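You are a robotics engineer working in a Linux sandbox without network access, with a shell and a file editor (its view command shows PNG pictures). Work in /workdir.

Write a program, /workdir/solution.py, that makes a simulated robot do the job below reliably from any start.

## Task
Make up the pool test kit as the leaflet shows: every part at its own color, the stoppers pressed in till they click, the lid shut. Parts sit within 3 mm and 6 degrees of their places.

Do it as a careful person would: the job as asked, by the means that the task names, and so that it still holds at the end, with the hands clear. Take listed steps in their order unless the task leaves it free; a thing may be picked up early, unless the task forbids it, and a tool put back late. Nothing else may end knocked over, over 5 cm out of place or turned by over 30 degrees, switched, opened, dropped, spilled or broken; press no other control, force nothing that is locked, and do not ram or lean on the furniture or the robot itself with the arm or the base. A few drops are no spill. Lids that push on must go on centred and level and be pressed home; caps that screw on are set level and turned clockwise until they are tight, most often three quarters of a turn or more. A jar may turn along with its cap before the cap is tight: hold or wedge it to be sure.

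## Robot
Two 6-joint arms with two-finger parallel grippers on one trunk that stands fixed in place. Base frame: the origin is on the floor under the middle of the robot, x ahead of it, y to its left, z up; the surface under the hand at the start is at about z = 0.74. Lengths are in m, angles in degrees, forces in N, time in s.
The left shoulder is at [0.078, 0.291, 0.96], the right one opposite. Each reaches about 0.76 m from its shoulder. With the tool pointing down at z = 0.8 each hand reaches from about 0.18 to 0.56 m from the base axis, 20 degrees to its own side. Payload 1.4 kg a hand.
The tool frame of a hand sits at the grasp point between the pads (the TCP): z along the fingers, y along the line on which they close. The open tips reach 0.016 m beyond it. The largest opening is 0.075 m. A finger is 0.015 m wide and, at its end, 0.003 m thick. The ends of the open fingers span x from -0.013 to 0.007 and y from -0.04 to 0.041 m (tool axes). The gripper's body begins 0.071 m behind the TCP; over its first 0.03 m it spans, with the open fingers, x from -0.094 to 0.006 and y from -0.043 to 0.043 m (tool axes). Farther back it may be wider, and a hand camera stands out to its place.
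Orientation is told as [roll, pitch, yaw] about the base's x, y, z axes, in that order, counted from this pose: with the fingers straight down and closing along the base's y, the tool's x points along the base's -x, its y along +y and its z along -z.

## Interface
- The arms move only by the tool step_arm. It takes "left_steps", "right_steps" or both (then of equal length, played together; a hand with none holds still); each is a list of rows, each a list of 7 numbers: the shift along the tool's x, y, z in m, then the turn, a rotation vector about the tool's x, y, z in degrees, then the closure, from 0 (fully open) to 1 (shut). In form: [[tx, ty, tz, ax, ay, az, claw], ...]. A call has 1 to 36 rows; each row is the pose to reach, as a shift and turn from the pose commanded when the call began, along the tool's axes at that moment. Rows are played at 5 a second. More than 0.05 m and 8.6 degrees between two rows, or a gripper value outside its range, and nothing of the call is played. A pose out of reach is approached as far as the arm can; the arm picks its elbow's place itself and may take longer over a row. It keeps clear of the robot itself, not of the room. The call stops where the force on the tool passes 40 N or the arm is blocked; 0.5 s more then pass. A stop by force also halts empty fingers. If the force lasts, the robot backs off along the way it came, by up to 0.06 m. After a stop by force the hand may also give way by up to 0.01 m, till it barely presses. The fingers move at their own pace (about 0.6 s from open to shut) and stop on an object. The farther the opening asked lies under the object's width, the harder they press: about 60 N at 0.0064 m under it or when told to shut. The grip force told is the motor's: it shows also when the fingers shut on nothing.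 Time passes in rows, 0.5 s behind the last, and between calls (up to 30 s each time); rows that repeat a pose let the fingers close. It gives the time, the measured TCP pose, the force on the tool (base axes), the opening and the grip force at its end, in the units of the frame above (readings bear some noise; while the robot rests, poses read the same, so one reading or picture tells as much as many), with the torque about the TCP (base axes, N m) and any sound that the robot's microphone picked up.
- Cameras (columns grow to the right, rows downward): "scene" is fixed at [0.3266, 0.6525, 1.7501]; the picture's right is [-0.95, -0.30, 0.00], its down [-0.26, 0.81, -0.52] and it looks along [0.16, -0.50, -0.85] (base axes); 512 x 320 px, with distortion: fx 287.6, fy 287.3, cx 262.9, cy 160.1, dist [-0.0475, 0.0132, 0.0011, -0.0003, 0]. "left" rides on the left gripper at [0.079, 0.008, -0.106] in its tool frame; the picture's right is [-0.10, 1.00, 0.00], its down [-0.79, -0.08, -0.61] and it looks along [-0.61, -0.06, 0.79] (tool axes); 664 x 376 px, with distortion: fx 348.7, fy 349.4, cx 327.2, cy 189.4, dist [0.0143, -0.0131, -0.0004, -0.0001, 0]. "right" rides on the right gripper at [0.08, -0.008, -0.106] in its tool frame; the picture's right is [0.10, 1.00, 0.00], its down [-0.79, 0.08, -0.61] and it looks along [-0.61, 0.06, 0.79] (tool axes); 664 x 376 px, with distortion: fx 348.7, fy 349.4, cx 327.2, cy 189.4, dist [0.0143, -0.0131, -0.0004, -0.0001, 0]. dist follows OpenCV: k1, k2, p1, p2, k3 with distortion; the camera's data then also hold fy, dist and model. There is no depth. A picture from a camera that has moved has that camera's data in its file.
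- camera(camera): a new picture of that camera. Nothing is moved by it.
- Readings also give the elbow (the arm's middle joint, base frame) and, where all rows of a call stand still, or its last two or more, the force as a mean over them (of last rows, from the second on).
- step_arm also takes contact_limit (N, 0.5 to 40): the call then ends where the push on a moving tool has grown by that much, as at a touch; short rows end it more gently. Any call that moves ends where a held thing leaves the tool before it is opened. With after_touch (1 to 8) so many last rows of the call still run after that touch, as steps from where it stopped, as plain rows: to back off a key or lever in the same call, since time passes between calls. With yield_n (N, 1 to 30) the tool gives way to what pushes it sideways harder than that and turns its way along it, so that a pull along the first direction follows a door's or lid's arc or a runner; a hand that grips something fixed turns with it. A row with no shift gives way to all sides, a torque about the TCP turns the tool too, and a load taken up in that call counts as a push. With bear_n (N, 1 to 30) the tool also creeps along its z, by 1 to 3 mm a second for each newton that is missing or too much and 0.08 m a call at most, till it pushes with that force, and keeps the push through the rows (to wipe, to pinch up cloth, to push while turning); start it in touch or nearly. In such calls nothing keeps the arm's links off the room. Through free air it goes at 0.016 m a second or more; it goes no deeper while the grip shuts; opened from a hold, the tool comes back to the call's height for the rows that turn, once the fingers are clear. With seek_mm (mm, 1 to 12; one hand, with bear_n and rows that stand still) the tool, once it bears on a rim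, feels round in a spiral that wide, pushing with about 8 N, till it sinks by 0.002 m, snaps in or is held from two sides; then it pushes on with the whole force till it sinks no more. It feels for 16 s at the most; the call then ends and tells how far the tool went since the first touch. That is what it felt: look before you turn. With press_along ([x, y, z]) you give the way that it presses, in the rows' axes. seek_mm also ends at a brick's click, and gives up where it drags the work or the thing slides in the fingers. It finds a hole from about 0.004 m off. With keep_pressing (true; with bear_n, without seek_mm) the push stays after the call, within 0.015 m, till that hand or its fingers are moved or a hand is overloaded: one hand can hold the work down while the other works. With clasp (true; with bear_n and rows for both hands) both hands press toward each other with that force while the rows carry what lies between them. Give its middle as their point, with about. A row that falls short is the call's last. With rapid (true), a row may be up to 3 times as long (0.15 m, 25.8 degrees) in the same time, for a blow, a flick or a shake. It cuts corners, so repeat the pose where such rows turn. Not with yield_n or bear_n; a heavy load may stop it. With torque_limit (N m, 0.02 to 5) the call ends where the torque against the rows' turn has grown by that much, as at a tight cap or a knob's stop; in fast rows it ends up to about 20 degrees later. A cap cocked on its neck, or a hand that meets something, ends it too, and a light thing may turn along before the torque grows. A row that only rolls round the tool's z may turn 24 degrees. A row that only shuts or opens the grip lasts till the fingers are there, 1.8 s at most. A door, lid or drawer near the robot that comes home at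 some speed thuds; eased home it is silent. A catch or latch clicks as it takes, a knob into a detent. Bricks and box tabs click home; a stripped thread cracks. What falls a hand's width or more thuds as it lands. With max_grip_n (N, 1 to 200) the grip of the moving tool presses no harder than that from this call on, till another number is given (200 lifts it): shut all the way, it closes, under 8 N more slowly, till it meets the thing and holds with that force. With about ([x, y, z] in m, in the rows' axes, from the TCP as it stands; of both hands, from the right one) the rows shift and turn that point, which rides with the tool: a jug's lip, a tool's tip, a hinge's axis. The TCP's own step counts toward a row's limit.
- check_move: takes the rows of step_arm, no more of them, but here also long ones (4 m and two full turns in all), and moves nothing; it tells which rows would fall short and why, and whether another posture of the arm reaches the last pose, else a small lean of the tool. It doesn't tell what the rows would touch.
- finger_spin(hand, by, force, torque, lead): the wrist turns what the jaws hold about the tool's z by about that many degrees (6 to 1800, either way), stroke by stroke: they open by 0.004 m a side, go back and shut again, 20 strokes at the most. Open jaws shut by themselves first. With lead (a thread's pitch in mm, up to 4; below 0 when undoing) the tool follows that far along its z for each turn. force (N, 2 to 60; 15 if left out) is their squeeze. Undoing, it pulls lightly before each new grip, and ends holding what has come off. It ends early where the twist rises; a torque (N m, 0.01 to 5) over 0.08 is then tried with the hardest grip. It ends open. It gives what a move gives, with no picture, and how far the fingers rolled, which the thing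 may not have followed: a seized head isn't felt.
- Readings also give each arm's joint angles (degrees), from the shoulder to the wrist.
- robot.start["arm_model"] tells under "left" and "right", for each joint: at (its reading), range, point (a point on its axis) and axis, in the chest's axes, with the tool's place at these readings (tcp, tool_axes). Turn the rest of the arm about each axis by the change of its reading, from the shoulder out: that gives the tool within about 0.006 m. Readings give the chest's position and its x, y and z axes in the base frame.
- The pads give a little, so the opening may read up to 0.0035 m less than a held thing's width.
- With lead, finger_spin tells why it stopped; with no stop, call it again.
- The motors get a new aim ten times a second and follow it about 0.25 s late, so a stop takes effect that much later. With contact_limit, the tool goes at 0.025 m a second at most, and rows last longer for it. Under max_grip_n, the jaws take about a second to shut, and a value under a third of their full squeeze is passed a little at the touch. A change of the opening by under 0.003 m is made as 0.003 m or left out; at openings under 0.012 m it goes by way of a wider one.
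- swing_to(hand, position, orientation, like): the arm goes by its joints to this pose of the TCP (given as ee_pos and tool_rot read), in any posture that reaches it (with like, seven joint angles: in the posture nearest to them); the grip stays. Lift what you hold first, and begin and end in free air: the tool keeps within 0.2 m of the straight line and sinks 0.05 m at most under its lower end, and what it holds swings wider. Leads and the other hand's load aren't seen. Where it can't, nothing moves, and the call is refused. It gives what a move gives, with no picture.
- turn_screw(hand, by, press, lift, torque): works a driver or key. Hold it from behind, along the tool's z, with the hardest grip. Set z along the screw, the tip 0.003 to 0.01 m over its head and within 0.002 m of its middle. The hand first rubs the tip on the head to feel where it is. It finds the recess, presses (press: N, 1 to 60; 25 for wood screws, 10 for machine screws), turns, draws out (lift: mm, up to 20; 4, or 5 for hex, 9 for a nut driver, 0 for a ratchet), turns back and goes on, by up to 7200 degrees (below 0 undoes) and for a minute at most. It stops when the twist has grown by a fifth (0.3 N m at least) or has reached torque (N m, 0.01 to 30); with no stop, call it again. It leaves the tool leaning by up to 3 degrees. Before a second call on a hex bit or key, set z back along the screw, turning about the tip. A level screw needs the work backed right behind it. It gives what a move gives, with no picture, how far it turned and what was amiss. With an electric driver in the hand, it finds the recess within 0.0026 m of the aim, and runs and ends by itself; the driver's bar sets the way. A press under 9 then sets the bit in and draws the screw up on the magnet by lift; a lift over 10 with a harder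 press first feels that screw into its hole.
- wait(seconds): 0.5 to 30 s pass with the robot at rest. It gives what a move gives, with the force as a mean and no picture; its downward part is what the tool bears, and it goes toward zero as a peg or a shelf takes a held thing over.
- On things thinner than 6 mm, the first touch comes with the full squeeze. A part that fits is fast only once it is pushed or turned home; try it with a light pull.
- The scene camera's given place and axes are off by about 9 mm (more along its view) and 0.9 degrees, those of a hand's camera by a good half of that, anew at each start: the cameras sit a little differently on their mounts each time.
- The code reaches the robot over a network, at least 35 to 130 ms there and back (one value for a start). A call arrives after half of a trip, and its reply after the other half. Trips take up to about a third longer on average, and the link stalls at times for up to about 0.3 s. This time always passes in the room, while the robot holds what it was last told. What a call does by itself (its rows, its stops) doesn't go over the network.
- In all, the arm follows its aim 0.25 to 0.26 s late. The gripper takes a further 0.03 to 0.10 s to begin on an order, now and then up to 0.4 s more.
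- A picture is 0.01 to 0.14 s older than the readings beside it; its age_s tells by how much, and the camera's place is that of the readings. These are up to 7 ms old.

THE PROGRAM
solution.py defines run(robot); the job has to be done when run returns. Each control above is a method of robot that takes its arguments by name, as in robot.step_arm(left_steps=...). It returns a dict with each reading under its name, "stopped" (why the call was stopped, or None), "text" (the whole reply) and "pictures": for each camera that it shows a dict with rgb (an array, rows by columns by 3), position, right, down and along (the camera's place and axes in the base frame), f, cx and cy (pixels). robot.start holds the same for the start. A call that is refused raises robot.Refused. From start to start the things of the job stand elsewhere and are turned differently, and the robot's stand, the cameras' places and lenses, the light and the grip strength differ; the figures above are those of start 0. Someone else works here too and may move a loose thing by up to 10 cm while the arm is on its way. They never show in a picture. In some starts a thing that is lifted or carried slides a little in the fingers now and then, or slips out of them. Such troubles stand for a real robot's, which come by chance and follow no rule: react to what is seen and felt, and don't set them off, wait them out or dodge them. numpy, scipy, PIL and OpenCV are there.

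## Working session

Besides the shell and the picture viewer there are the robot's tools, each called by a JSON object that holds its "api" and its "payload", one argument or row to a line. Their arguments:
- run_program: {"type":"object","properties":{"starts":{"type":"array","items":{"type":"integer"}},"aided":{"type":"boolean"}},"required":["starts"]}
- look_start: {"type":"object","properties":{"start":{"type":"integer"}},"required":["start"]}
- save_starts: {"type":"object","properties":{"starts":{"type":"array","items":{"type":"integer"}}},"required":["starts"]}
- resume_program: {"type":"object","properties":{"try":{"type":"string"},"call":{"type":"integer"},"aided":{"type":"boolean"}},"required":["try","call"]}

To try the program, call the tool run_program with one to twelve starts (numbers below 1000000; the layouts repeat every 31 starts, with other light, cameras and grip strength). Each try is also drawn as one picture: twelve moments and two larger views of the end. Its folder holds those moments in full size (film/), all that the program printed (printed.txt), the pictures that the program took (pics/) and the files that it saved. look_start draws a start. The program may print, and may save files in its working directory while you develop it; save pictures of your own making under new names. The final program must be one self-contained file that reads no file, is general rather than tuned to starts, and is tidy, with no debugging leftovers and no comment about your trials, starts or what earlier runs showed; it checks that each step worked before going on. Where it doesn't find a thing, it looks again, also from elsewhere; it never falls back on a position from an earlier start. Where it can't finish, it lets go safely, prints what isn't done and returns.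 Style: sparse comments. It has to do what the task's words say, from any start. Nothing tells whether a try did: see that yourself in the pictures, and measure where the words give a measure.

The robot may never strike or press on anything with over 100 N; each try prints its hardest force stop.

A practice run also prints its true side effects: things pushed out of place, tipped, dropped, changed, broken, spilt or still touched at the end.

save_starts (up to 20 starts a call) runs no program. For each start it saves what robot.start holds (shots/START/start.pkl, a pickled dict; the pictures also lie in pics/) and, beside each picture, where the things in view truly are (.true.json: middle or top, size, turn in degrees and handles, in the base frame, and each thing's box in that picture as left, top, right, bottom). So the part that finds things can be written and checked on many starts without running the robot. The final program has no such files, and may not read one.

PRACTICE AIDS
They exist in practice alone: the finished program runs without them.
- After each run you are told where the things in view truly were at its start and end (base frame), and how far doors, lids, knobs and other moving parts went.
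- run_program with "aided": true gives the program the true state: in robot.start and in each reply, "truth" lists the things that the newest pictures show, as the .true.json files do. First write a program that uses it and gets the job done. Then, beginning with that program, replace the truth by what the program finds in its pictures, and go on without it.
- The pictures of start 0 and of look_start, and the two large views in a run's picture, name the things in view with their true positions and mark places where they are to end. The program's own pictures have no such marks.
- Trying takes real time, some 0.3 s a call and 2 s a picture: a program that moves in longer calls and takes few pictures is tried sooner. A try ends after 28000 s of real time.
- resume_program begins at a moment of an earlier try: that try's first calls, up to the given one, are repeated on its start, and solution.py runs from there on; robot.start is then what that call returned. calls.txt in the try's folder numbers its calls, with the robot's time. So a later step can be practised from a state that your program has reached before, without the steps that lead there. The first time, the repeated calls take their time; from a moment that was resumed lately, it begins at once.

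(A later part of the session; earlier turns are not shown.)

```bash
cd /workdir; cat src/k_job.py
```

```text
# ---------------------------------------------------------------- the job

# Where to dab a part down, in mm along and across the fingers' plane, until it finds its way in.
DABS = [(0, 0), (0, 0), (-1.7, 0), (1.7, 0), (0, 1.5), (0, -1.5), (-2.5, 1.7), (2.5, -1.7), (2.5, 1.7), (-2.5, -1.7), (-4, 0), (4, 0)]


def centred(part, grip, held):
    """The part's pose in the tool once the fingers have shut on it."""
    return step(six_of(unspun(part, held, inv(grip.tool)) @ grip.tool) * [1, 0, 1, 0, 1, 0]) @ inv(grip.tool)


def shifted(tool, shifts):
    return [shift(*offset) @ tool for offset in shifts]


def clicked(arm):
    return 'snap' in arm.sounds or 'click' in arm.sounds


class Job(Gauge):
    def __init__(self, robot):
        super().__init__(robot)
        self.grips = {part: grips_for(part, part.holds) for part in self.parts.values()}
        self.width, self.lid_holder, self.lid_way = None, None, []

    def find_case_again(self):
        arm = self.carrier or self.arms[0]
        self.back_off(arm)
        self.park(self.other(arm))
        joints, _ = self.views(arm, apply(self.case, PLATE * UP), 0.3, 0.45)
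        for goal in [arm.joints, *joints[:6]]:
            self.move(arm, goal)
            fit = find_case(self.look(arm))
            if fit:
                self.set_case(fit.pose)
                return
        raise Stuck('the case was not found again')

    def back_off(self, arm):
        """Leaves by the way that the hand came."""
        way, arm.way_out = [tool for tool in arm.way_out if tool[2, 3] > arm.tool()[2, 3] + 0.004], []
        if way:
            arm.glide(way)

    def still_held(self):
        return self.carrier.gap > 0.0015 and -0.0055 < self.carrier.gap - self.width < 0.004

    def check_held(self):
        if not self.still_held():
            raise Trouble('the part is not in the fingers')

    # ---- taking

    def fetch(self, part):
        grips = self.grips[part]
        options = self.pick_reaches(part, grips)
        choice, _, _ = self.first_hop(part, grips, costs_of(options))
        arm, grip, reach = self.arms[choice // len(grips)], grips[choice % len(grips)], options[choice]
        debug(part.name, arm.name, 'tilt', np.degrees(np.arccos(-grip.tool[2, 2])), grip.width, 'lid', reach.lid_lowered, 'open', reach.opening)
        if reach.lid_lowered:
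            self.park(arm)
            self.lower_lid(self.other(arm), LID_ANGLES[:LOWERED_STEPS])
        else:
            self.park(self.other(arm))
        arm.claw = 1 - reach.opening / WIDEST
        self.move(arm, arm.joints_for(shift(*reach.empty[-1]) @ reach.tool))
        tool = self.reach_for(arm, part, reach)
        self.held = centred(part, grip, inv(arm.tool()) @ tool @ inv(grip.tool))
        self.gripped = self.held, spread_at(FRESH, self.held)
        arm.set_gap(0, max_grip_n=part.squeeze)
        debug(' gap', arm.gap * 1e3, arm.grip, arm.force)
        self.carrier, self.width = arm, grip.width
        if not self.still_held():
            self.carrier = None
            arm.shunned.append(tool)
            arm.set_gap(reach.opening)
            raise Trouble('the fingers missed it')
        self.rack.members.pop(part, None)
        body, part.sunk = part.spheres(), False
        arm.load, arm.weight = np.c_[apply(self.held, body[:, :3]), body[:, 3]], part.weight
        arm.way_out = shifted(tool, reach.laden)
        self.back_off(arm)

    def reach_for(self, arm, part, reach):
        """Brings the open fingers round the part by sight; gives the tool's pose for the grip."""
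        screens = self.things(part, part.host) + wall_solids(self.case) + self.screens() + self.socket(part) * part.sunk
        sure, part.sought = part.sought or part.sunk, False
        seen, fit = self.sight(arm.look(), part, part.pose, screens)
        if fit.share + part.faint < 0.45 or fit.hits < 10:
            if not sure:
                part.lost = True
                raise Trouble('it was not where it had been')
            seen = part.pose
        change = six_of(inv(part.pose) @ seen)
        if np.linalg.norm(change[:3]) > 0.012 or np.linalg.norm(change[3:]) > rad(12):
            self.note(part, seen)
            raise Trouble('it had moved')
        tool = seen @ inv(part.pose) @ reach.tool
        part.lost, arm.way_out = True, shifted(tool, reach.empty)
        arm.glide(arm.way_out[-2::-1])
        arm.settle(tool, 0.002)
        seen, fit = self.sight(arm.look(), part, seen, screens)
        if fit.share < 0.15 and fit.tried > 12 and not sure:
            raise Trouble('it was not between the fingers')
        if fit.share > 0.55 and fit.hits > 12:
            tool = seen @ inv(part.pose) @ reach.tool
            arm.settle(tool, 0.0025)
        return tool

    # ---- placing

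    def let_go(self, part, reach):
        arm = self.carrier
        arm.ease()
        part.pose, part.lost = arm.tool() @ self.held, False
        self.carrier, arm.load, arm.weight = None, np.zeros((0, 4)), 0.0
        arm.way_out = shifted(arm.tool(), reach.empty)
        arm.set_gap(reach.opening)
        self.back_off(arm)

    def deliver(self, part, watched):
        arm = self.carrier
        picture = arm.look()
        self.check_held()
        watched |= self.measure_held(picture, part)
        if self.lid_holder:
            tool = arm.tool()
            self.move(arm, tucked(arm, rad(25) * arm.side, 0.34, max(tool[2, 3], 0.92), lean_of(tool * -1)))
            self.raise_lid()
        grips = [Grip(inv(self.held), self.width), *self.grips[part]]
        entry = np.full(len(self.arms) * len(grips), np.inf)
        entry[self.arms.index(arm) * len(grips)] = 0
        _, reach, at_seat = self.first_hop(part, grips, entry)
        self.park(self.other(arm))
        way = shifted(reach.tool, reach.laden)
        self.move(arm, arm.joints_for(way[-1]))
        arm.way_out = way
        if at_seat:
            self.insert(arm, part, reach, watched)
        else:
            self.set_down(arm, part, reach)

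    def set_down(self, arm, part, reach):
        goal = reach.tool @ self.held
        arm.glide(arm.way_out[-2:0:-1] + [shift(z=0.012) @ reach.tool])
        self.measure_held(arm.look(), part)
        self.check_held()
        arm.glide([shift(z=z) @ goal @ inv(self.held) for z in (0.004, -0.007)], 0.005, touching=True)
        debug(' set', arm.miss(goal @ inv(self.held)) * 1e3)
        self.let_go(part, reach)
        part.pose = shift(*(part.pose - goal)[:2, 3]) @ goal

    def aim_at(self, arm, part, goal):
        """The tool's pose, by sight, that brings the held part to `goal`, a pose in its seat."""
        picture = arm.look()
        self.check_held()
        self.measure_held(picture, part)
        if not self.sight_case(picture, part.solids(picture.tool @ self.held) + self.things(part)):
            self.find_case_again()
            raise Trouble('the case was not where it had been')
        if self.watcher:
            self.measure_from_side(part)
            self.measure_held(picture, part)
        tool = self.sight_seat(picture, part, picture.tool @ self.held) @ goal @ inv(self.held)
        debug(' rel', six_of(inv(tool @ self.held) @ picture.tool @ self.held) * 1e3)
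        return tool

    def dab(self, arm, tool, rim):
        """Sets the part down lightly at and round its mouth; gives the tool's pose with which it went in, or None."""
        across = unit(tool[:3, 1] * [1, 1, 0])
        lag = np.zeros(3)
        for a, b in DABS:
            offset = (a * np.cross(UP, across) + b * across) * MM
            aim = shift(*offset + lag) @ tool
            arm.play(arm.joints_for(np.array([shift(z=rim + z * MM) @ aim for z in (5, 5, 2, -2, -6, -10, -10)])), True)
            landed = -arm.miss(tool, self.held[:3, 3])
            debug(' dab', (a, b), (landed - rim * UP) * 1e3, arm.force)
            self.check_held()
            if landed[2] < rim - min(0.005, 0.55 * rim):
                return aim
            lag += 0.25 * (offset - landed) * [1, 1, 0]
        return None

    def press_till_click(self, arm, tool):
        """Pushes ever harder, but not on a stopper that rides on its rim."""
        for depth in np.arange(0.02, 0.12, 0.008):
            if clicked(arm) or arm.force[2] > 28 or arm.force[2] > 11 and arm.miss(tool)[2] < -0.003:
                break
            arm.send(in_steps([arm.aim, forward(arm.side, arm.joints_for(shift(z=-depth) @ tool))[0]], 0.008))
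            debug(' press', depth, arm.miss(tool) * 1e3, arm.force, arm.sounds)

    def insert(self, arm, part, reach, watched):
        goal, rim = inv(self.seat_of(part)) @ reach.tool @ self.held, part.depth - reach.drop
        arm.glide([tool for tool in arm.way_out[-2::-1] if tool[2, 3] > reach.tool[2, 3] + rim + 0.02]
                  + [shift(z=rim + 0.02) @ reach.tool])
        arm.sounds = ''
        for attempt in range(2):
            if (watched or attempt) and not self.watcher:
                self.post_watcher(arm, part, shifted(reach.tool, [(0, 0, 0), reach.laden[-1], reach.empty[-1]]))
            arm.glide([shift(z=rim + 0.006) @ self.aim_at(arm, part, goal)], 0.007)
            tool = self.dab(arm, self.aim_at(arm, part, goal), rim)
            if tool is not None:
                arm.glide([shift(z=-0.007 * (not reach.drop)) @ tool], 0.006, touching=True)
                debug(' down', arm.miss(tool) * 1e3, arm.force)
                if part.clicks:
                    self.press_till_click(arm, tool)
                if clicked(arm) or arm.miss(tool)[2] > (-0.002 if part.clicks else -0.007):
                    break
            arm.ease()
            arm.glide([shift(z=reach.tool[2, 3] + rim + 0.02 - arm.tool()[2, 3]) @ arm.tool()])
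        else:
            arm.shunned.append(reach.tool)
            raise Trouble('it did not go in')
        self.check_held()
        self.let_go(part, reach)
        part.pose, part.sunk = self.seat_of(part), True
        self.check_seated(arm, part)

    def check_seated(self, arm, part):
        for pressed in (False, True):
            offset = np.eye(4) if part.clicks and clicked(arm) else self.seating(arm, part)
            if offset is None:
                part.lost = True
                raise Trouble('it is not seen in its place')
            if lean_of(offset) > rad(12 if part.clicks else 4.5) or offset[2, 3] > 0.8 * part.depth + 0.002:
                part.pose = self.seat_of(part) @ offset
                raise Trouble('it sits askew')
            if pressed or (clicked(arm) if part.clicks else offset[2, 3] < 0.004):
                break
            arm = self.press_home(part, offset[2, 3])
        if part.clicks and not clicked(arm):
            part.pose = self.seat_of(part) @ offset
            raise Trouble('it did not click')
        part.placed = True

    def press_home(self, part, height):
        """Presses with the shut fingertips on the top of a part that stands this much too high."""
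        grips = grips_for(part, [(yaw, (0, 0, part.height + 0.0095), 0.0, 0) for yaw in ((0,) if part.round else (0, 90, 180, 270))])
        options = [(grip.cost + reach.cost, arm, reach) for arm in self.arms for grip, reach in zip(grips, reaches(
            arm, part, part.pose, grips, self.surroundings(arm, part), self.socket(part), part.depth, False))]
        cost, arm, reach = min(options, key=lambda option: option[0])
        if not np.isfinite(cost):
            raise Trouble('it cannot be pressed home')
        self.watcher = None
        self.park(self.other(arm))
        arm.claw = 1.0
        self.move(arm, arm.joints_for(shift(*reach.empty[-1]) @ reach.tool))
        self.sight_case(arm.look(), self.things())
        tool = arm.case_seen[0] @ inv(self.case) @ reach.tool
        over = shift(z=height + 0.008) @ tool
        arm.way_out, arm.sounds = shifted(over, reach.empty), ''
        arm.glide([arm.way_out[-2], over])
        arm.settle(over, 0.0015)
        arm.glide([shift(z=-0.015) @ tool], 0.006, touching=True)
        if part.clicks:
            self.press_till_click(arm, shift(z=0.002) @ tool)
        arm.ease()
        self.back_off(arm)
        return arm

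    def recover(self, part):
        """Brings the hands clear after a step has failed, and notes what has become of the part."""
        arm = self.carrier
        if arm:
            arm.read(arm.robot.wait(seconds=1))
            if not self.still_held():
                part.pose = standing(*apply(arm.tool() @ self.held, part.height / 2 * UP)[:2])
                self.carrier, arm.load, arm.weight = None, np.zeros((0, 4)), 0.0
        for arm in self.arms:
            self.back_off(arm)
        if self.lid_holder and not self.carrier:
            self.park(self.other(self.lid_holder))
            self.raise_lid()

    def install(self, part):
        for arm in self.arms:
            arm.shunned = []
        failures = 0
        for _ in range(16):
            self.watcher = None
            try:
                if self.carrier:
                    self.deliver(part, part.snug or failures > 1)
                elif part.lost:
                    self.find_again(part)
                else:
                    self.fetch(part)
            except Trouble as trouble:
                print(f'{part.name}: {trouble}; trying again.')
                failures += 1
                self.recover(part)
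            if part.placed:
                return
        raise Stuck(f'the {part.name} could not be put in its place')

    # ---- the lid

    def lower_lid(self, arm, angles):
        """Pinches the tab and leads the lid through these angles, as far as the arm can."""
        path, _ = self.way_for_lid(arm, angles)
        arm.claw = 0.0
        way = [path[0] @ shift(z=-back) for back in (0, 0.03, 0.07)]
        self.move(arm, arm.joints_for(way[-1]))
        arm.way_out = way
        arm.glide(way[-2::-1])
        arm.settle(path[0], 0.002)
        arm.set_gap(0, max_grip_n=15)
        debug(' tab', arm.gap, len(path))
        if abs(arm.gap - TAB_WIDTH) > 0.006:
            arm.set_gap(WIDEST)
            raise Trouble('the fingers missed the tab')
        self.lid_holder, self.lid_way, self.lid, arm.way_out = arm, path, angles[len(path) - 1], []
        arm.glide(path[1:], 0.012, touching=True)
        debug(' led', arm.gap, arm.miss(path[-1]) * 1e3, arm.force, extras(arm.reply))

    def release_lid(self):
        arm, self.lid_holder = self.lid_holder, None
        arm.ease()
        arm.set_gap(0.066)
        arm.glide([arm.tool() @ shift(z=-0.02)], 0.008)
        debug(' released', arm.sounds)

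    def raise_lid(self):
        arm = self.lid_holder
        arm.glide(self.lid_way[-2::-1], 0.012, touching=True)
        debug(' raised', arm.gap, arm.miss(self.lid_way[0]) * 1e3, arm.force, extras(arm.reply))
        self.lid = LID_OPEN
        self.release_lid()
        self.park(arm)

    def shut_lid(self):
        ways = [(*self.way_for_lid(arm, LID_ANGLES), arm) for arm in self.arms]
        _, _, arm = min(ways, key=lambda way: way[1] - len(way[0]))
        self.park(self.other(arm))
        arm.sounds = ''
        self.lower_lid(arm, LID_ANGLES)
        if self.lid < 0.01:
            arm.glide([shift(z=-0.006) @ self.lid_way[-1]], 0.004, touching=True)
        self.release_lid()
        self.lid = 0.0
        draw('lid', arm.look(), [])
        self.park(arm)
```

```bash
cd /workdir; cat src/a_base.py src/b_vision.py
```

```text
"""Makes up the pool test kit in the leaflet's order and shuts its lid.

Both arms first calibrate themselves on the case's colour rings. Each part is then found
with the hand cameras, measured in the fingers, felt into its place and checked there.
Lengths are in metres unless marked mm; the world frame is level, with the table at TABLE.
"""
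import copy
import functools
import itertools

import cv2
import numpy as np
from scipy.optimize import least_squares
from scipy.spatial.transform import Rotation

MM = 0.001
TABLE = 0.74
UP = np.array([0.0, 0.0, 1.0])
rad = np.radians


class Trouble(Exception):
    """A step did not work out and may be tried again."""


class Stuck(Exception):
    """The job cannot go on."""


# ---------------------------------------------------------------- poses

def pose(rotation=np.eye(3), position=(0, 0, 0)):
    matrix = np.zeros(np.broadcast_shapes(np.shape(rotation)[:-2], np.shape(position)[:-1]) + (4, 4))
    matrix[..., :3, :3], matrix[..., :3, 3], matrix[..., 3, 3] = rotation, position, 1
    return matrix


def turn(vector):
    return cv2.Rodrigues(np.array(vector, float))[0]


def step(six):
    return pose(turn(six[3:]), six[:3])


def six_of(matrix):
    return np.r_[matrix[:3, 3], Rotation.from_matrix(matrix[:3, :3]).as_rotvec()]


def shift(x=0.0, y=0.0, z=0.0):
    return pose(position=(x, y, z))


def standing(x, y, yaw=0.0, z=TABLE):
    return pose(turn([0, 0, yaw]), (x, y, z))


def inv(matrix):
    return np.linalg.inv(matrix)


def apply(matrix, points):
    return points @ np.swapaxes(matrix[..., :3, :3], -1, -2) + (
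        matrix[:3, 3] if matrix.ndim == 2 else matrix[..., None, :3, 3])


def unit(vectors):
    return vectors / (np.linalg.norm(vectors, axis=-1, keepdims=True) + 1e-12)


def yaw_of(matrix):
    return np.arctan2(matrix[1, 0], matrix[0, 0])


def lean_of(matrix):
    return np.arccos(np.clip(matrix[2, 2], -1, 1))


def covariance(spread):
    """A spread is a covariance of shift and turn, or just its six sigmas."""
    return np.diag(np.square(spread)) if np.ndim(spread) == 1 else spread


def spread_at(spread, frame):
    """The covariance, in the axes of `frame`, of a thing that rides with the origin, which has this spread."""
    moves = np.array([six_of(inv(frame) @ step(d) @ frame) for d in np.eye(6) * 1e-5]) * 1e5
    return moves.T @ covariance(spread) @ moves


def sigmas(shifts_mm, turns_deg):
    return np.r_[np.broadcast_to(shifts_mm, 3) * MM, rad(np.broadcast_to(turns_deg, 3))]


def tool_axes(yaw, tilt, roll=0.0):
    """Fingers pointing down, then tilted forward, with the camera behind them."""
    angles = np.stack(np.broadcast_arrays(yaw, np.negative(tilt), roll), -1)
    return Rotation.from_euler('ZYX', angles).as_matrix() * [-1, 1, -1]


# ---------------------------------------------------------------- solids

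FAR = 0.03


def solid(frame, low, high, rounded=False):
    """A box between two corners in `frame`, or the upright cylinder within it."""
    low, high = np.array(low, float), np.array(high, float)
    half = (high - low) / 2
    return frame @ shift(*(low + high) / 2), half, min(half[:2]) if rounded else 0.0


def clearance(points, radii, solids):
    """The least gap (FAR at most) between each set of spheres and the solids."""
    flat = points.reshape(-1, 3).astype(np.float32)
    radii = np.broadcast_to(radii, points.shape[:-1]).ravel()
    gaps = np.full(len(flat), FAR)
    columns, reach = np.ascontiguousarray(flat.T), FAR + radii.max(initial=0)
    for frame, half, rounding in solids:
        extent = abs(frame[:3, :3]) @ half + reach
        near = np.flatnonzero(abs(columns[2] - frame[2, 3]) < extent[2])
        for axis in (1, 0):
            near = near[abs(columns[axis, near] - frame[axis, 3]) < extent[axis]]
        if len(near):
            x, y, z = (abs((flat[near] - frame[:3, 3]) @ frame[:3, :3]) - half + [rounding, rounding, 0]).T
            side = np.hypot(np.maximum(x, 0), np.maximum(y, 0)) + np.minimum(np.maximum(x, y), 0) - rounding
            distance = np.hypot(np.maximum(side, 0), np.maximum(z, 0)) + np.minimum(np.maximum(side, z), 0)
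            gaps[near] = np.minimum(gaps[near], distance - radii[near])
    return gaps.reshape(points.shape[:-1]).min(-1)


def unhidden(eyes, points, solids):
    """Which points no solid hides from the eyes."""
    shown = np.ones(np.broadcast_shapes(eyes.shape, points.shape)[:-1], bool)
    for frame, half, rounding in solids:
        start = (eyes - frame[:3, 3]) @ frame[:3, :3]
        way = (points - eyes) @ frame[:3, :3] + 1e-9
        bound = np.sign(way) * (half - [0.1 * rounding, 0.1 * rounding, 0])
        enter, leave = ((-bound - start) / way).max(-1), ((bound - start) / way).min(-1)
        shown &= (enter > leave) | (leave < 0) | (enter > 0.99)
    return shown


# ---------------------------------------------------------------- arm kinematics

UPPER_ARM, FOREARM, FOREARM_RISE, WRIST, HAND, HAND_OFFSET = 0.264, 0.245, 0.06, 0.074, 0.1663, 0.044
JOINT_LOW = rad([-140, -88, -88, -88, -88, -118])
JOINT_HIGH = rad([140, 118, 85, 88, 88, 118])


def shoulder(side):
    return np.array([0.06, 0.3 * side, 0.96])


def forward(side, joints):
    """Tool poses, and the places of the shoulder, elbow and the two wrist joints."""
    q = np.asarray(joints)[..., None]
    s, c = np.sin(q[..., 0, :]), np.cos(q[..., 0, :])
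    out, across = np.concatenate([c, s, 0 * c], -1), np.concatenate([-s, c, 0 * c], -1)
    a2 = q[..., 1, :]
    a3 = a2 + q[..., 2, :]
    a4 = a3 + q[..., 3, :]

    def ahead(angle):
        return np.cos(angle) * out - np.sin(angle) * UP

    def above(angle):
        return np.sin(angle) * out + np.cos(angle) * UP

    root = shoulder(side) + 0.02 * out
    elbow = root + UPPER_ARM * above(a2)
    bend = elbow + FOREARM * ahead(a3) + FOREARM_RISE * above(a3)
    wrist = bend + WRIST * ahead(a4)
    s5, c5, s6, c6 = np.sin(q[..., 4, :]), np.cos(q[..., 4, :]), np.sin(q[..., 5, :]), np.cos(q[..., 5, :])
    z = c5 * ahead(a4) + s5 * across
    level = c5 * across - s5 * ahead(a4)
    x, y = s6 * level - c6 * above(a4), c6 * level + s6 * above(a4)
    tool = np.zeros(q.shape[:-2] + (4, 4))
    tool[..., :3, :] = np.stack([x, y, z, wrist + HAND * z + HAND_OFFSET * x], -1)
    tool[..., 3, 3] = 1
    return tool, np.stack([root, elbow, bend, wrist], -2)


def inverse(side, tool):
    """Joint angles for tool poses; NaN where there are none."""
    x, y, z = tool[..., :3, 0], tool[..., :3, 1], tool[..., :3, 2]
    w = tool[..., :3, 3] - HAND * z - HAND_OFFSET * x - shoulder(side)
    q1 = np.arctan2(w[..., 1], w[..., 0])
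    s, c = np.sin(q1), np.cos(q1)
    pitch = np.arctan2(-z[..., 2], z[..., 0] * c + z[..., 1] * s)
    q5 = np.arcsin(np.clip(z[..., 1] * c - z[..., 0] * s, -1, 1))
    r = np.hypot(w[..., 0], w[..., 1]) - 0.02 - WRIST * np.cos(pitch)
    v = w[..., 2] + WRIST * np.sin(pitch)
    span = np.hypot(r, v)
    cosine = (UPPER_ARM ** 2 + span ** 2 - FOREARM ** 2 - FOREARM_RISE ** 2) / (2 * UPPER_ARM * span)
    q2 = np.arctan2(r, v) - np.arccos(np.where(abs(cosine) < 0.995, cosine, np.nan))
    a3 = np.arctan2(UPPER_ARM * np.cos(q2) - v, r - UPPER_ARM * np.sin(q2)) + np.arctan2(FOREARM_RISE, FOREARM)
    above = np.stack([np.sin(pitch) * c, np.sin(pitch) * s, np.cos(pitch)], -1)
    q6 = np.arctan2((y * above).sum(-1), -(x * above).sum(-1))
    return np.stack([q1, q2, a3 - q2, pitch - a3, q5, q6], -1)


def joint_margin(joints):
    return np.nan_to_num(np.minimum(joints - JOINT_LOW, JOINT_HIGH - joints), nan=-1.0).min(-1)


def gravity_torques(side, joints):
    tool, places = forward(side, joints)
    root, elbow, bend, wrist = np.moveaxis(places, -2, 0)
    centres = [(1.47, (root + elbow) / 2), (0.98, (elbow + bend) / 2), (0.47, wrist),
               (1.0, wrist + 0.06 * tool[..., :3, 2])]
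    across = np.cross(UP, unit(root - shoulder(side)))
    axes = [across, across, across, np.cross(unit(wrist - bend), across)]
    torques = np.zeros(np.shape(joints))
    for k, (axis, place) in enumerate(zip(axes, (root, elbow, bend, wrist))):
        moment = sum(mass * (centre - place) for mass, centre in centres[k:])
        torques[..., k + 1] = (np.cross(moment, -9.81 * UP) * axis).sum(-1)
    return torques


# ---------------------------------------------------------------- the hand's shape

# Cuts through a finger, in mm: height along the tool's z, far edge in x, thickness.
FINGER = np.array([[15.5, -6, 2.5], [0, -19, 5], [-11, -27, 7], [-30, -40, 15], [-48, -56, 23],
                   [-55, -94, 24], [-62, -94, 24]]) * MM
FINGER_FRONT = 5.5 * MM
WIDEST = 0.075


def finger_cut(z):
    return np.interp(-z, -FINGER[:, 0], FINGER[:, 1]), np.interp(-z, -FINGER[:, 0], FINGER[:, 2])


def hand_pieces(gap):
    """The fingers and their rails as convex point sets in the tool frame."""
    pieces = []
    for sign in (1, -1):
        cuts = [[(x, sign * (gap / 2 + y), z) for x in (far, FINGER_FRONT) for y in (0, thick)]
                for z, far, thick in FINGER]
        pieces += [np.array(a + b) for a, b in zip(cuts[:-2], cuts[1:])]
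    half = max(0.05, gap / 2 + 0.025)
    return pieces + [np.array(list(itertools.product((-0.094, 0.007), (-half, half), (-0.061, -0.085))))]


@functools.lru_cache(64)
def hand_spheres(gap):
    """The whole hand as rows of x, y, z and radius in the tool frame."""
    spheres = []
    for z in np.array([15, 9, 2, -6, -14, -23, -33, -44, -55]) * MM:
        far, thick = finger_cut(z)
        radius = thick / 2
        count = int((FINGER_FRONT - far) / max(1.4 * radius, 0.005)) + 1
        for x in np.linspace(far + radius, FINGER_FRONT - radius, count):
            spheres += [(x, sign * (gap / 2 + radius), z, radius) for sign in (1, -1)]
    half = max(0.046, gap / 2 + 0.025) - 0.012
    spheres += [(x, y, -0.073, 0.013) for x in np.linspace(-0.083, -0.005, 5) for y in np.linspace(-half, half, 6)]
    spheres += [(-HAND_OFFSET, 0, z, 0.031) for z in (-0.1, -0.125, -0.15)]
    spheres += [(x, 0, -0.113, 0.007) for x in np.linspace(0, 0.065, 6)]
    return np.array(spheres + [(-0.084, 0, -0.095, 0.018), (0.086, 0, -0.114, 0.02)])


# ---------------------------------------------------------------- pictures

def sample(image, pixels):
    flat = np.clip(np.nan_to_num(pixels.reshape(1, -1, 2)), -9, 9999).astype(np.float32)
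    parts = [cv2.remap(image, flat[:, i:i + 30000], None, cv2.INTER_LINEAR, borderMode=cv2.BORDER_REPLICATE)[0]
             for i in range(0, flat.shape[1], 30000)]
    return np.concatenate(parts or [np.zeros(0, image.dtype)]).reshape(pixels.shape[:-1] + image.shape[2:])


def log_colour(rgb):
    return np.log(np.asarray(rgb, np.float32) + 12)


class Picture:
    """A hand camera's picture; `camera` is its best known pose in the world."""

    def __init__(self, data, arm):
        self.rgb = np.ascontiguousarray(data['rgb'], np.uint8)
        self.focal = np.array([data['f'], data.get('fy', data['f'])])
        self.centre = np.array([data['cx'], data['cy']])
        self.dist = np.array(data.get('dist', np.zeros(5)), float)
        self.size = np.array(self.rgb.shape[1::-1])
        self.arm, self.joints, self.gap = arm, arm.joints, arm.gap
        self.locate()

    def locate(self):
        self.camera = self.arm.tool(self.joints) @ self.arm.lens
        self.hand = np.zeros(self.rgb.shape[:2], np.uint8)
        self.paint(self.hand, hand_pieces(self.gap), self.tool, 4)

    @property
    def tool(self):
        return self.camera @ inv(self.arm.lens)

    @property
    def eye(self):
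        return self.camera[:3, 3]

    def project(self, points, camera=None):
        camera = self.camera if camera is None else camera
        local = (points - camera[:3, 3]) @ camera[:3, :3]
        flat = local[..., :2] / np.maximum(local[..., 2:], 0.005)
        r2 = np.minimum((flat ** 2).sum(-1, keepdims=True), 1.6)
        pixels = flat * (1 + self.dist[0] * r2 + self.dist[1] * r2 ** 2) * self.focal + self.centre
        return np.where(local[..., 2:] > 0, pixels, -999.0)

    def on_plane(self, pixels, height):
        flat = (np.asarray(pixels, float) - self.centre) / self.focal
        r2 = (flat ** 2).sum(-1, keepdims=True)
        flat = flat / (1 + self.dist[0] * r2 + self.dist[1] * r2 ** 2)
        rays = np.concatenate([flat, np.ones_like(r2)], -1) @ self.camera[:3, :3].T
        return self.eye + rays * (height - self.eye[2]) / np.minimum(rays[..., 2:], -1e-3)

    def paint(self, mask, pieces, frame, grow):
        for piece in pieces:
            points = apply(frame, piece)
            points = points[(points - self.eye) @ self.camera[:3, 2] > 0.01]
            if len(points) > 2:
                hull = cv2.convexHull(self.project(points).round().astype(np.int32))
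                cv2.fillConvexPoly(mask, hull, 255)
                if grow:
                    cv2.polylines(mask, [hull], True, 255, 2 * grow)

    def colours(self, pixels):
        return sample(self.rgb, pixels) * self.arm.balance

    def shows(self, pixels, hidden=None):
        inside = ((pixels > 2) & (pixels < self.size - 3)).all(-1)
        return inside & (sample(self.hand if hidden is None else hidden, pixels) < 1)


class Outline:
    """Points on a thing's edges, each with the edge's direction, the way out across it, and its kind."""

    def __init__(self):
        self.rows = []

    def add(self, points, along, outward, kind):
        points = np.atleast_2d(points)
        columns = [np.broadcast_to(np.asarray(c, float), (len(points), 3)) for c in (points, along, outward, kind)]
        self.rows.append(np.stack(columns, 1))

    def line(self, start, end, outward, kind, spacing=0.004):
        start, end = np.array(start, float), np.array(end, float)
        count = max(2, int(np.linalg.norm(end - start) / spacing))
        self.add(start + (np.arange(count)[:, None] + 0.5) / count * (end - start), unit(end - start), outward, kind)

    def circle(self, centre, radius, kind, count=28):
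        angles = np.linspace(0, 2 * np.pi, count, endpoint=False)
        out = np.c_[np.cos(angles), np.sin(angles), 0 * angles]
        self.add(np.array(centre) + radius * out, np.cross(UP, out), out, kind)

    def array(self):
        return np.concatenate(self.rows) if self.rows else np.zeros((0, 4, 3))


def find_edges(picture, frame, outline, reach, hidden, judge):
    """Searches across each edge point; `judge` rates the colour steps met on the way."""
    points = apply(frame, outline[:, 0])
    pixels = picture.project(points)
    along = picture.project(points + 1e-4 * outline[:, 1] @ frame[:3, :3].T) - pixels
    out = picture.project(points + 1e-3 * outline[:, 2] @ frame[:3, :3].T) - pixels
    normals = unit(along[:, ::-1] * [-1, 1])
    breadth = (normals * out).sum(1)
    normals *= np.sign(breadth)[:, None]
    usable = picture.shows(pixels, hidden) & (abs(breadth) > 0.25)
    outline, pixels, normals = outline[usable], pixels[usable], normals[usable]
    if not usable.any():
        return outline, pixels, normals, 0
    offsets = np.arange(-reach - 3, reach + 3.01, 0.25)
    track = pixels[:, None] + normals[:, None] * offsets[:, None]
    colours = picture.colours(track)
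    centres = np.arange(12, len(offsets) - 12)
    rating = judge(log_colour(colours), centres, outline[:, 3])
    best = (rating * np.exp(-0.5 * (offsets[centres] / reach) ** 2)).argmax(1)
    rows = np.arange(len(best))[:, None]
    at = centres[best][:, None]
    window = at + np.arange(-5, 6)
    contrast = unit(colours[rows, at + 4] - colours[rows, at - 4])
    slope = ((colours[rows, window + 2] - colours[rows, window - 2]) * contrast).sum(2)
    slope = np.maximum(slope - 0.5 * slope.max(1, keepdims=True), 0) + 1e-6
    found = (slope * offsets[window]).sum(1) / slope.sum(1)
    good = rating[rows[:, 0], best] > 0.2
    return outline[good], (pixels + normals * found[:, None])[good], normals[good], usable.sum()


def known_step(logs, centres, steps):
    """Rates steps against the change of log colour that each edge should show."""
    axis = steps - 0.6 * steps.mean(1, keepdims=True)
    axis = axis / (axis * steps).sum(1, keepdims=True)
    level = (logs * axis[:, None]).sum(2)
    return np.minimum(level[:, centres + 3] - level[:, centres - 3], 1.5)


class Fit:
    """A thing's pose from its edges, held near a prior pose by `spread`.

    Blur and shading make a thing look fatter or thinner, by about `slack` pixels.
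    """

    def __init__(self, picture, prior, spread, outline_at, judge, hidden=None, reaches=(5, 3, 2, 1.5), slack=0.01):
        weight = np.eye(7) / slack ** 2
        weight[:6, :6] = inv(covariance(spread))
        self.pose, swell = prior, 0.0
        for reach in reaches:
            edges, pixels, normals, self.tried = find_edges(
                picture, self.pose, outline_at(self.pose), reach, hidden, judge)
            scale = max(0.45, reach / 3)

            def misses(frame):
                return ((picture.project(apply(frame, edges[:, 0])) - pixels) * normals).sum(1) + swell

            for _ in range(4):
                miss = misses(self.pose)
                slopes = np.stack([(misses(self.pose @ step(d)) - miss) / 1e-5 for d in np.eye(6) * 1e-5]
                                  + [np.ones(len(miss))], 1)
                trust = 1 / (1 + (miss / scale) ** 2) / (2 * scale) ** 2
                doubt = inv(slopes.T @ (slopes * trust[:, None]) + weight)
                change = doubt @ (slopes.T @ (trust * miss) + weight @ np.r_[six_of(inv(prior) @ self.pose), swell])
                self.pose, swell = self.pose @ step(-change[:6]), swell - change[6]
        self.edges, self.pixels, self.miss, self.swell = edges, pixels, misses(self.pose), swell
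        self.hits = int((abs(self.miss) < 0.9).sum())
        self.share = self.hits / max(self.tried, 1)
        self.covariance = doubt[:6, :6]
        self.information = inv(self.covariance) - weight[:6, :6] + np.eye(6)


def best_fit(fits):
    """The first fit that is plainly right, or else the best."""
    best = None
    for fit in fits:
        if best is None or fit.share > best.share:
            best = fit
        if best.share > 0.85:
            break
    return best


WIDE_AND_NARROW = ((8, 4, 2, 1.5), (16, 8, 4, 2, 1.5), (4, 2, 1.5))
```

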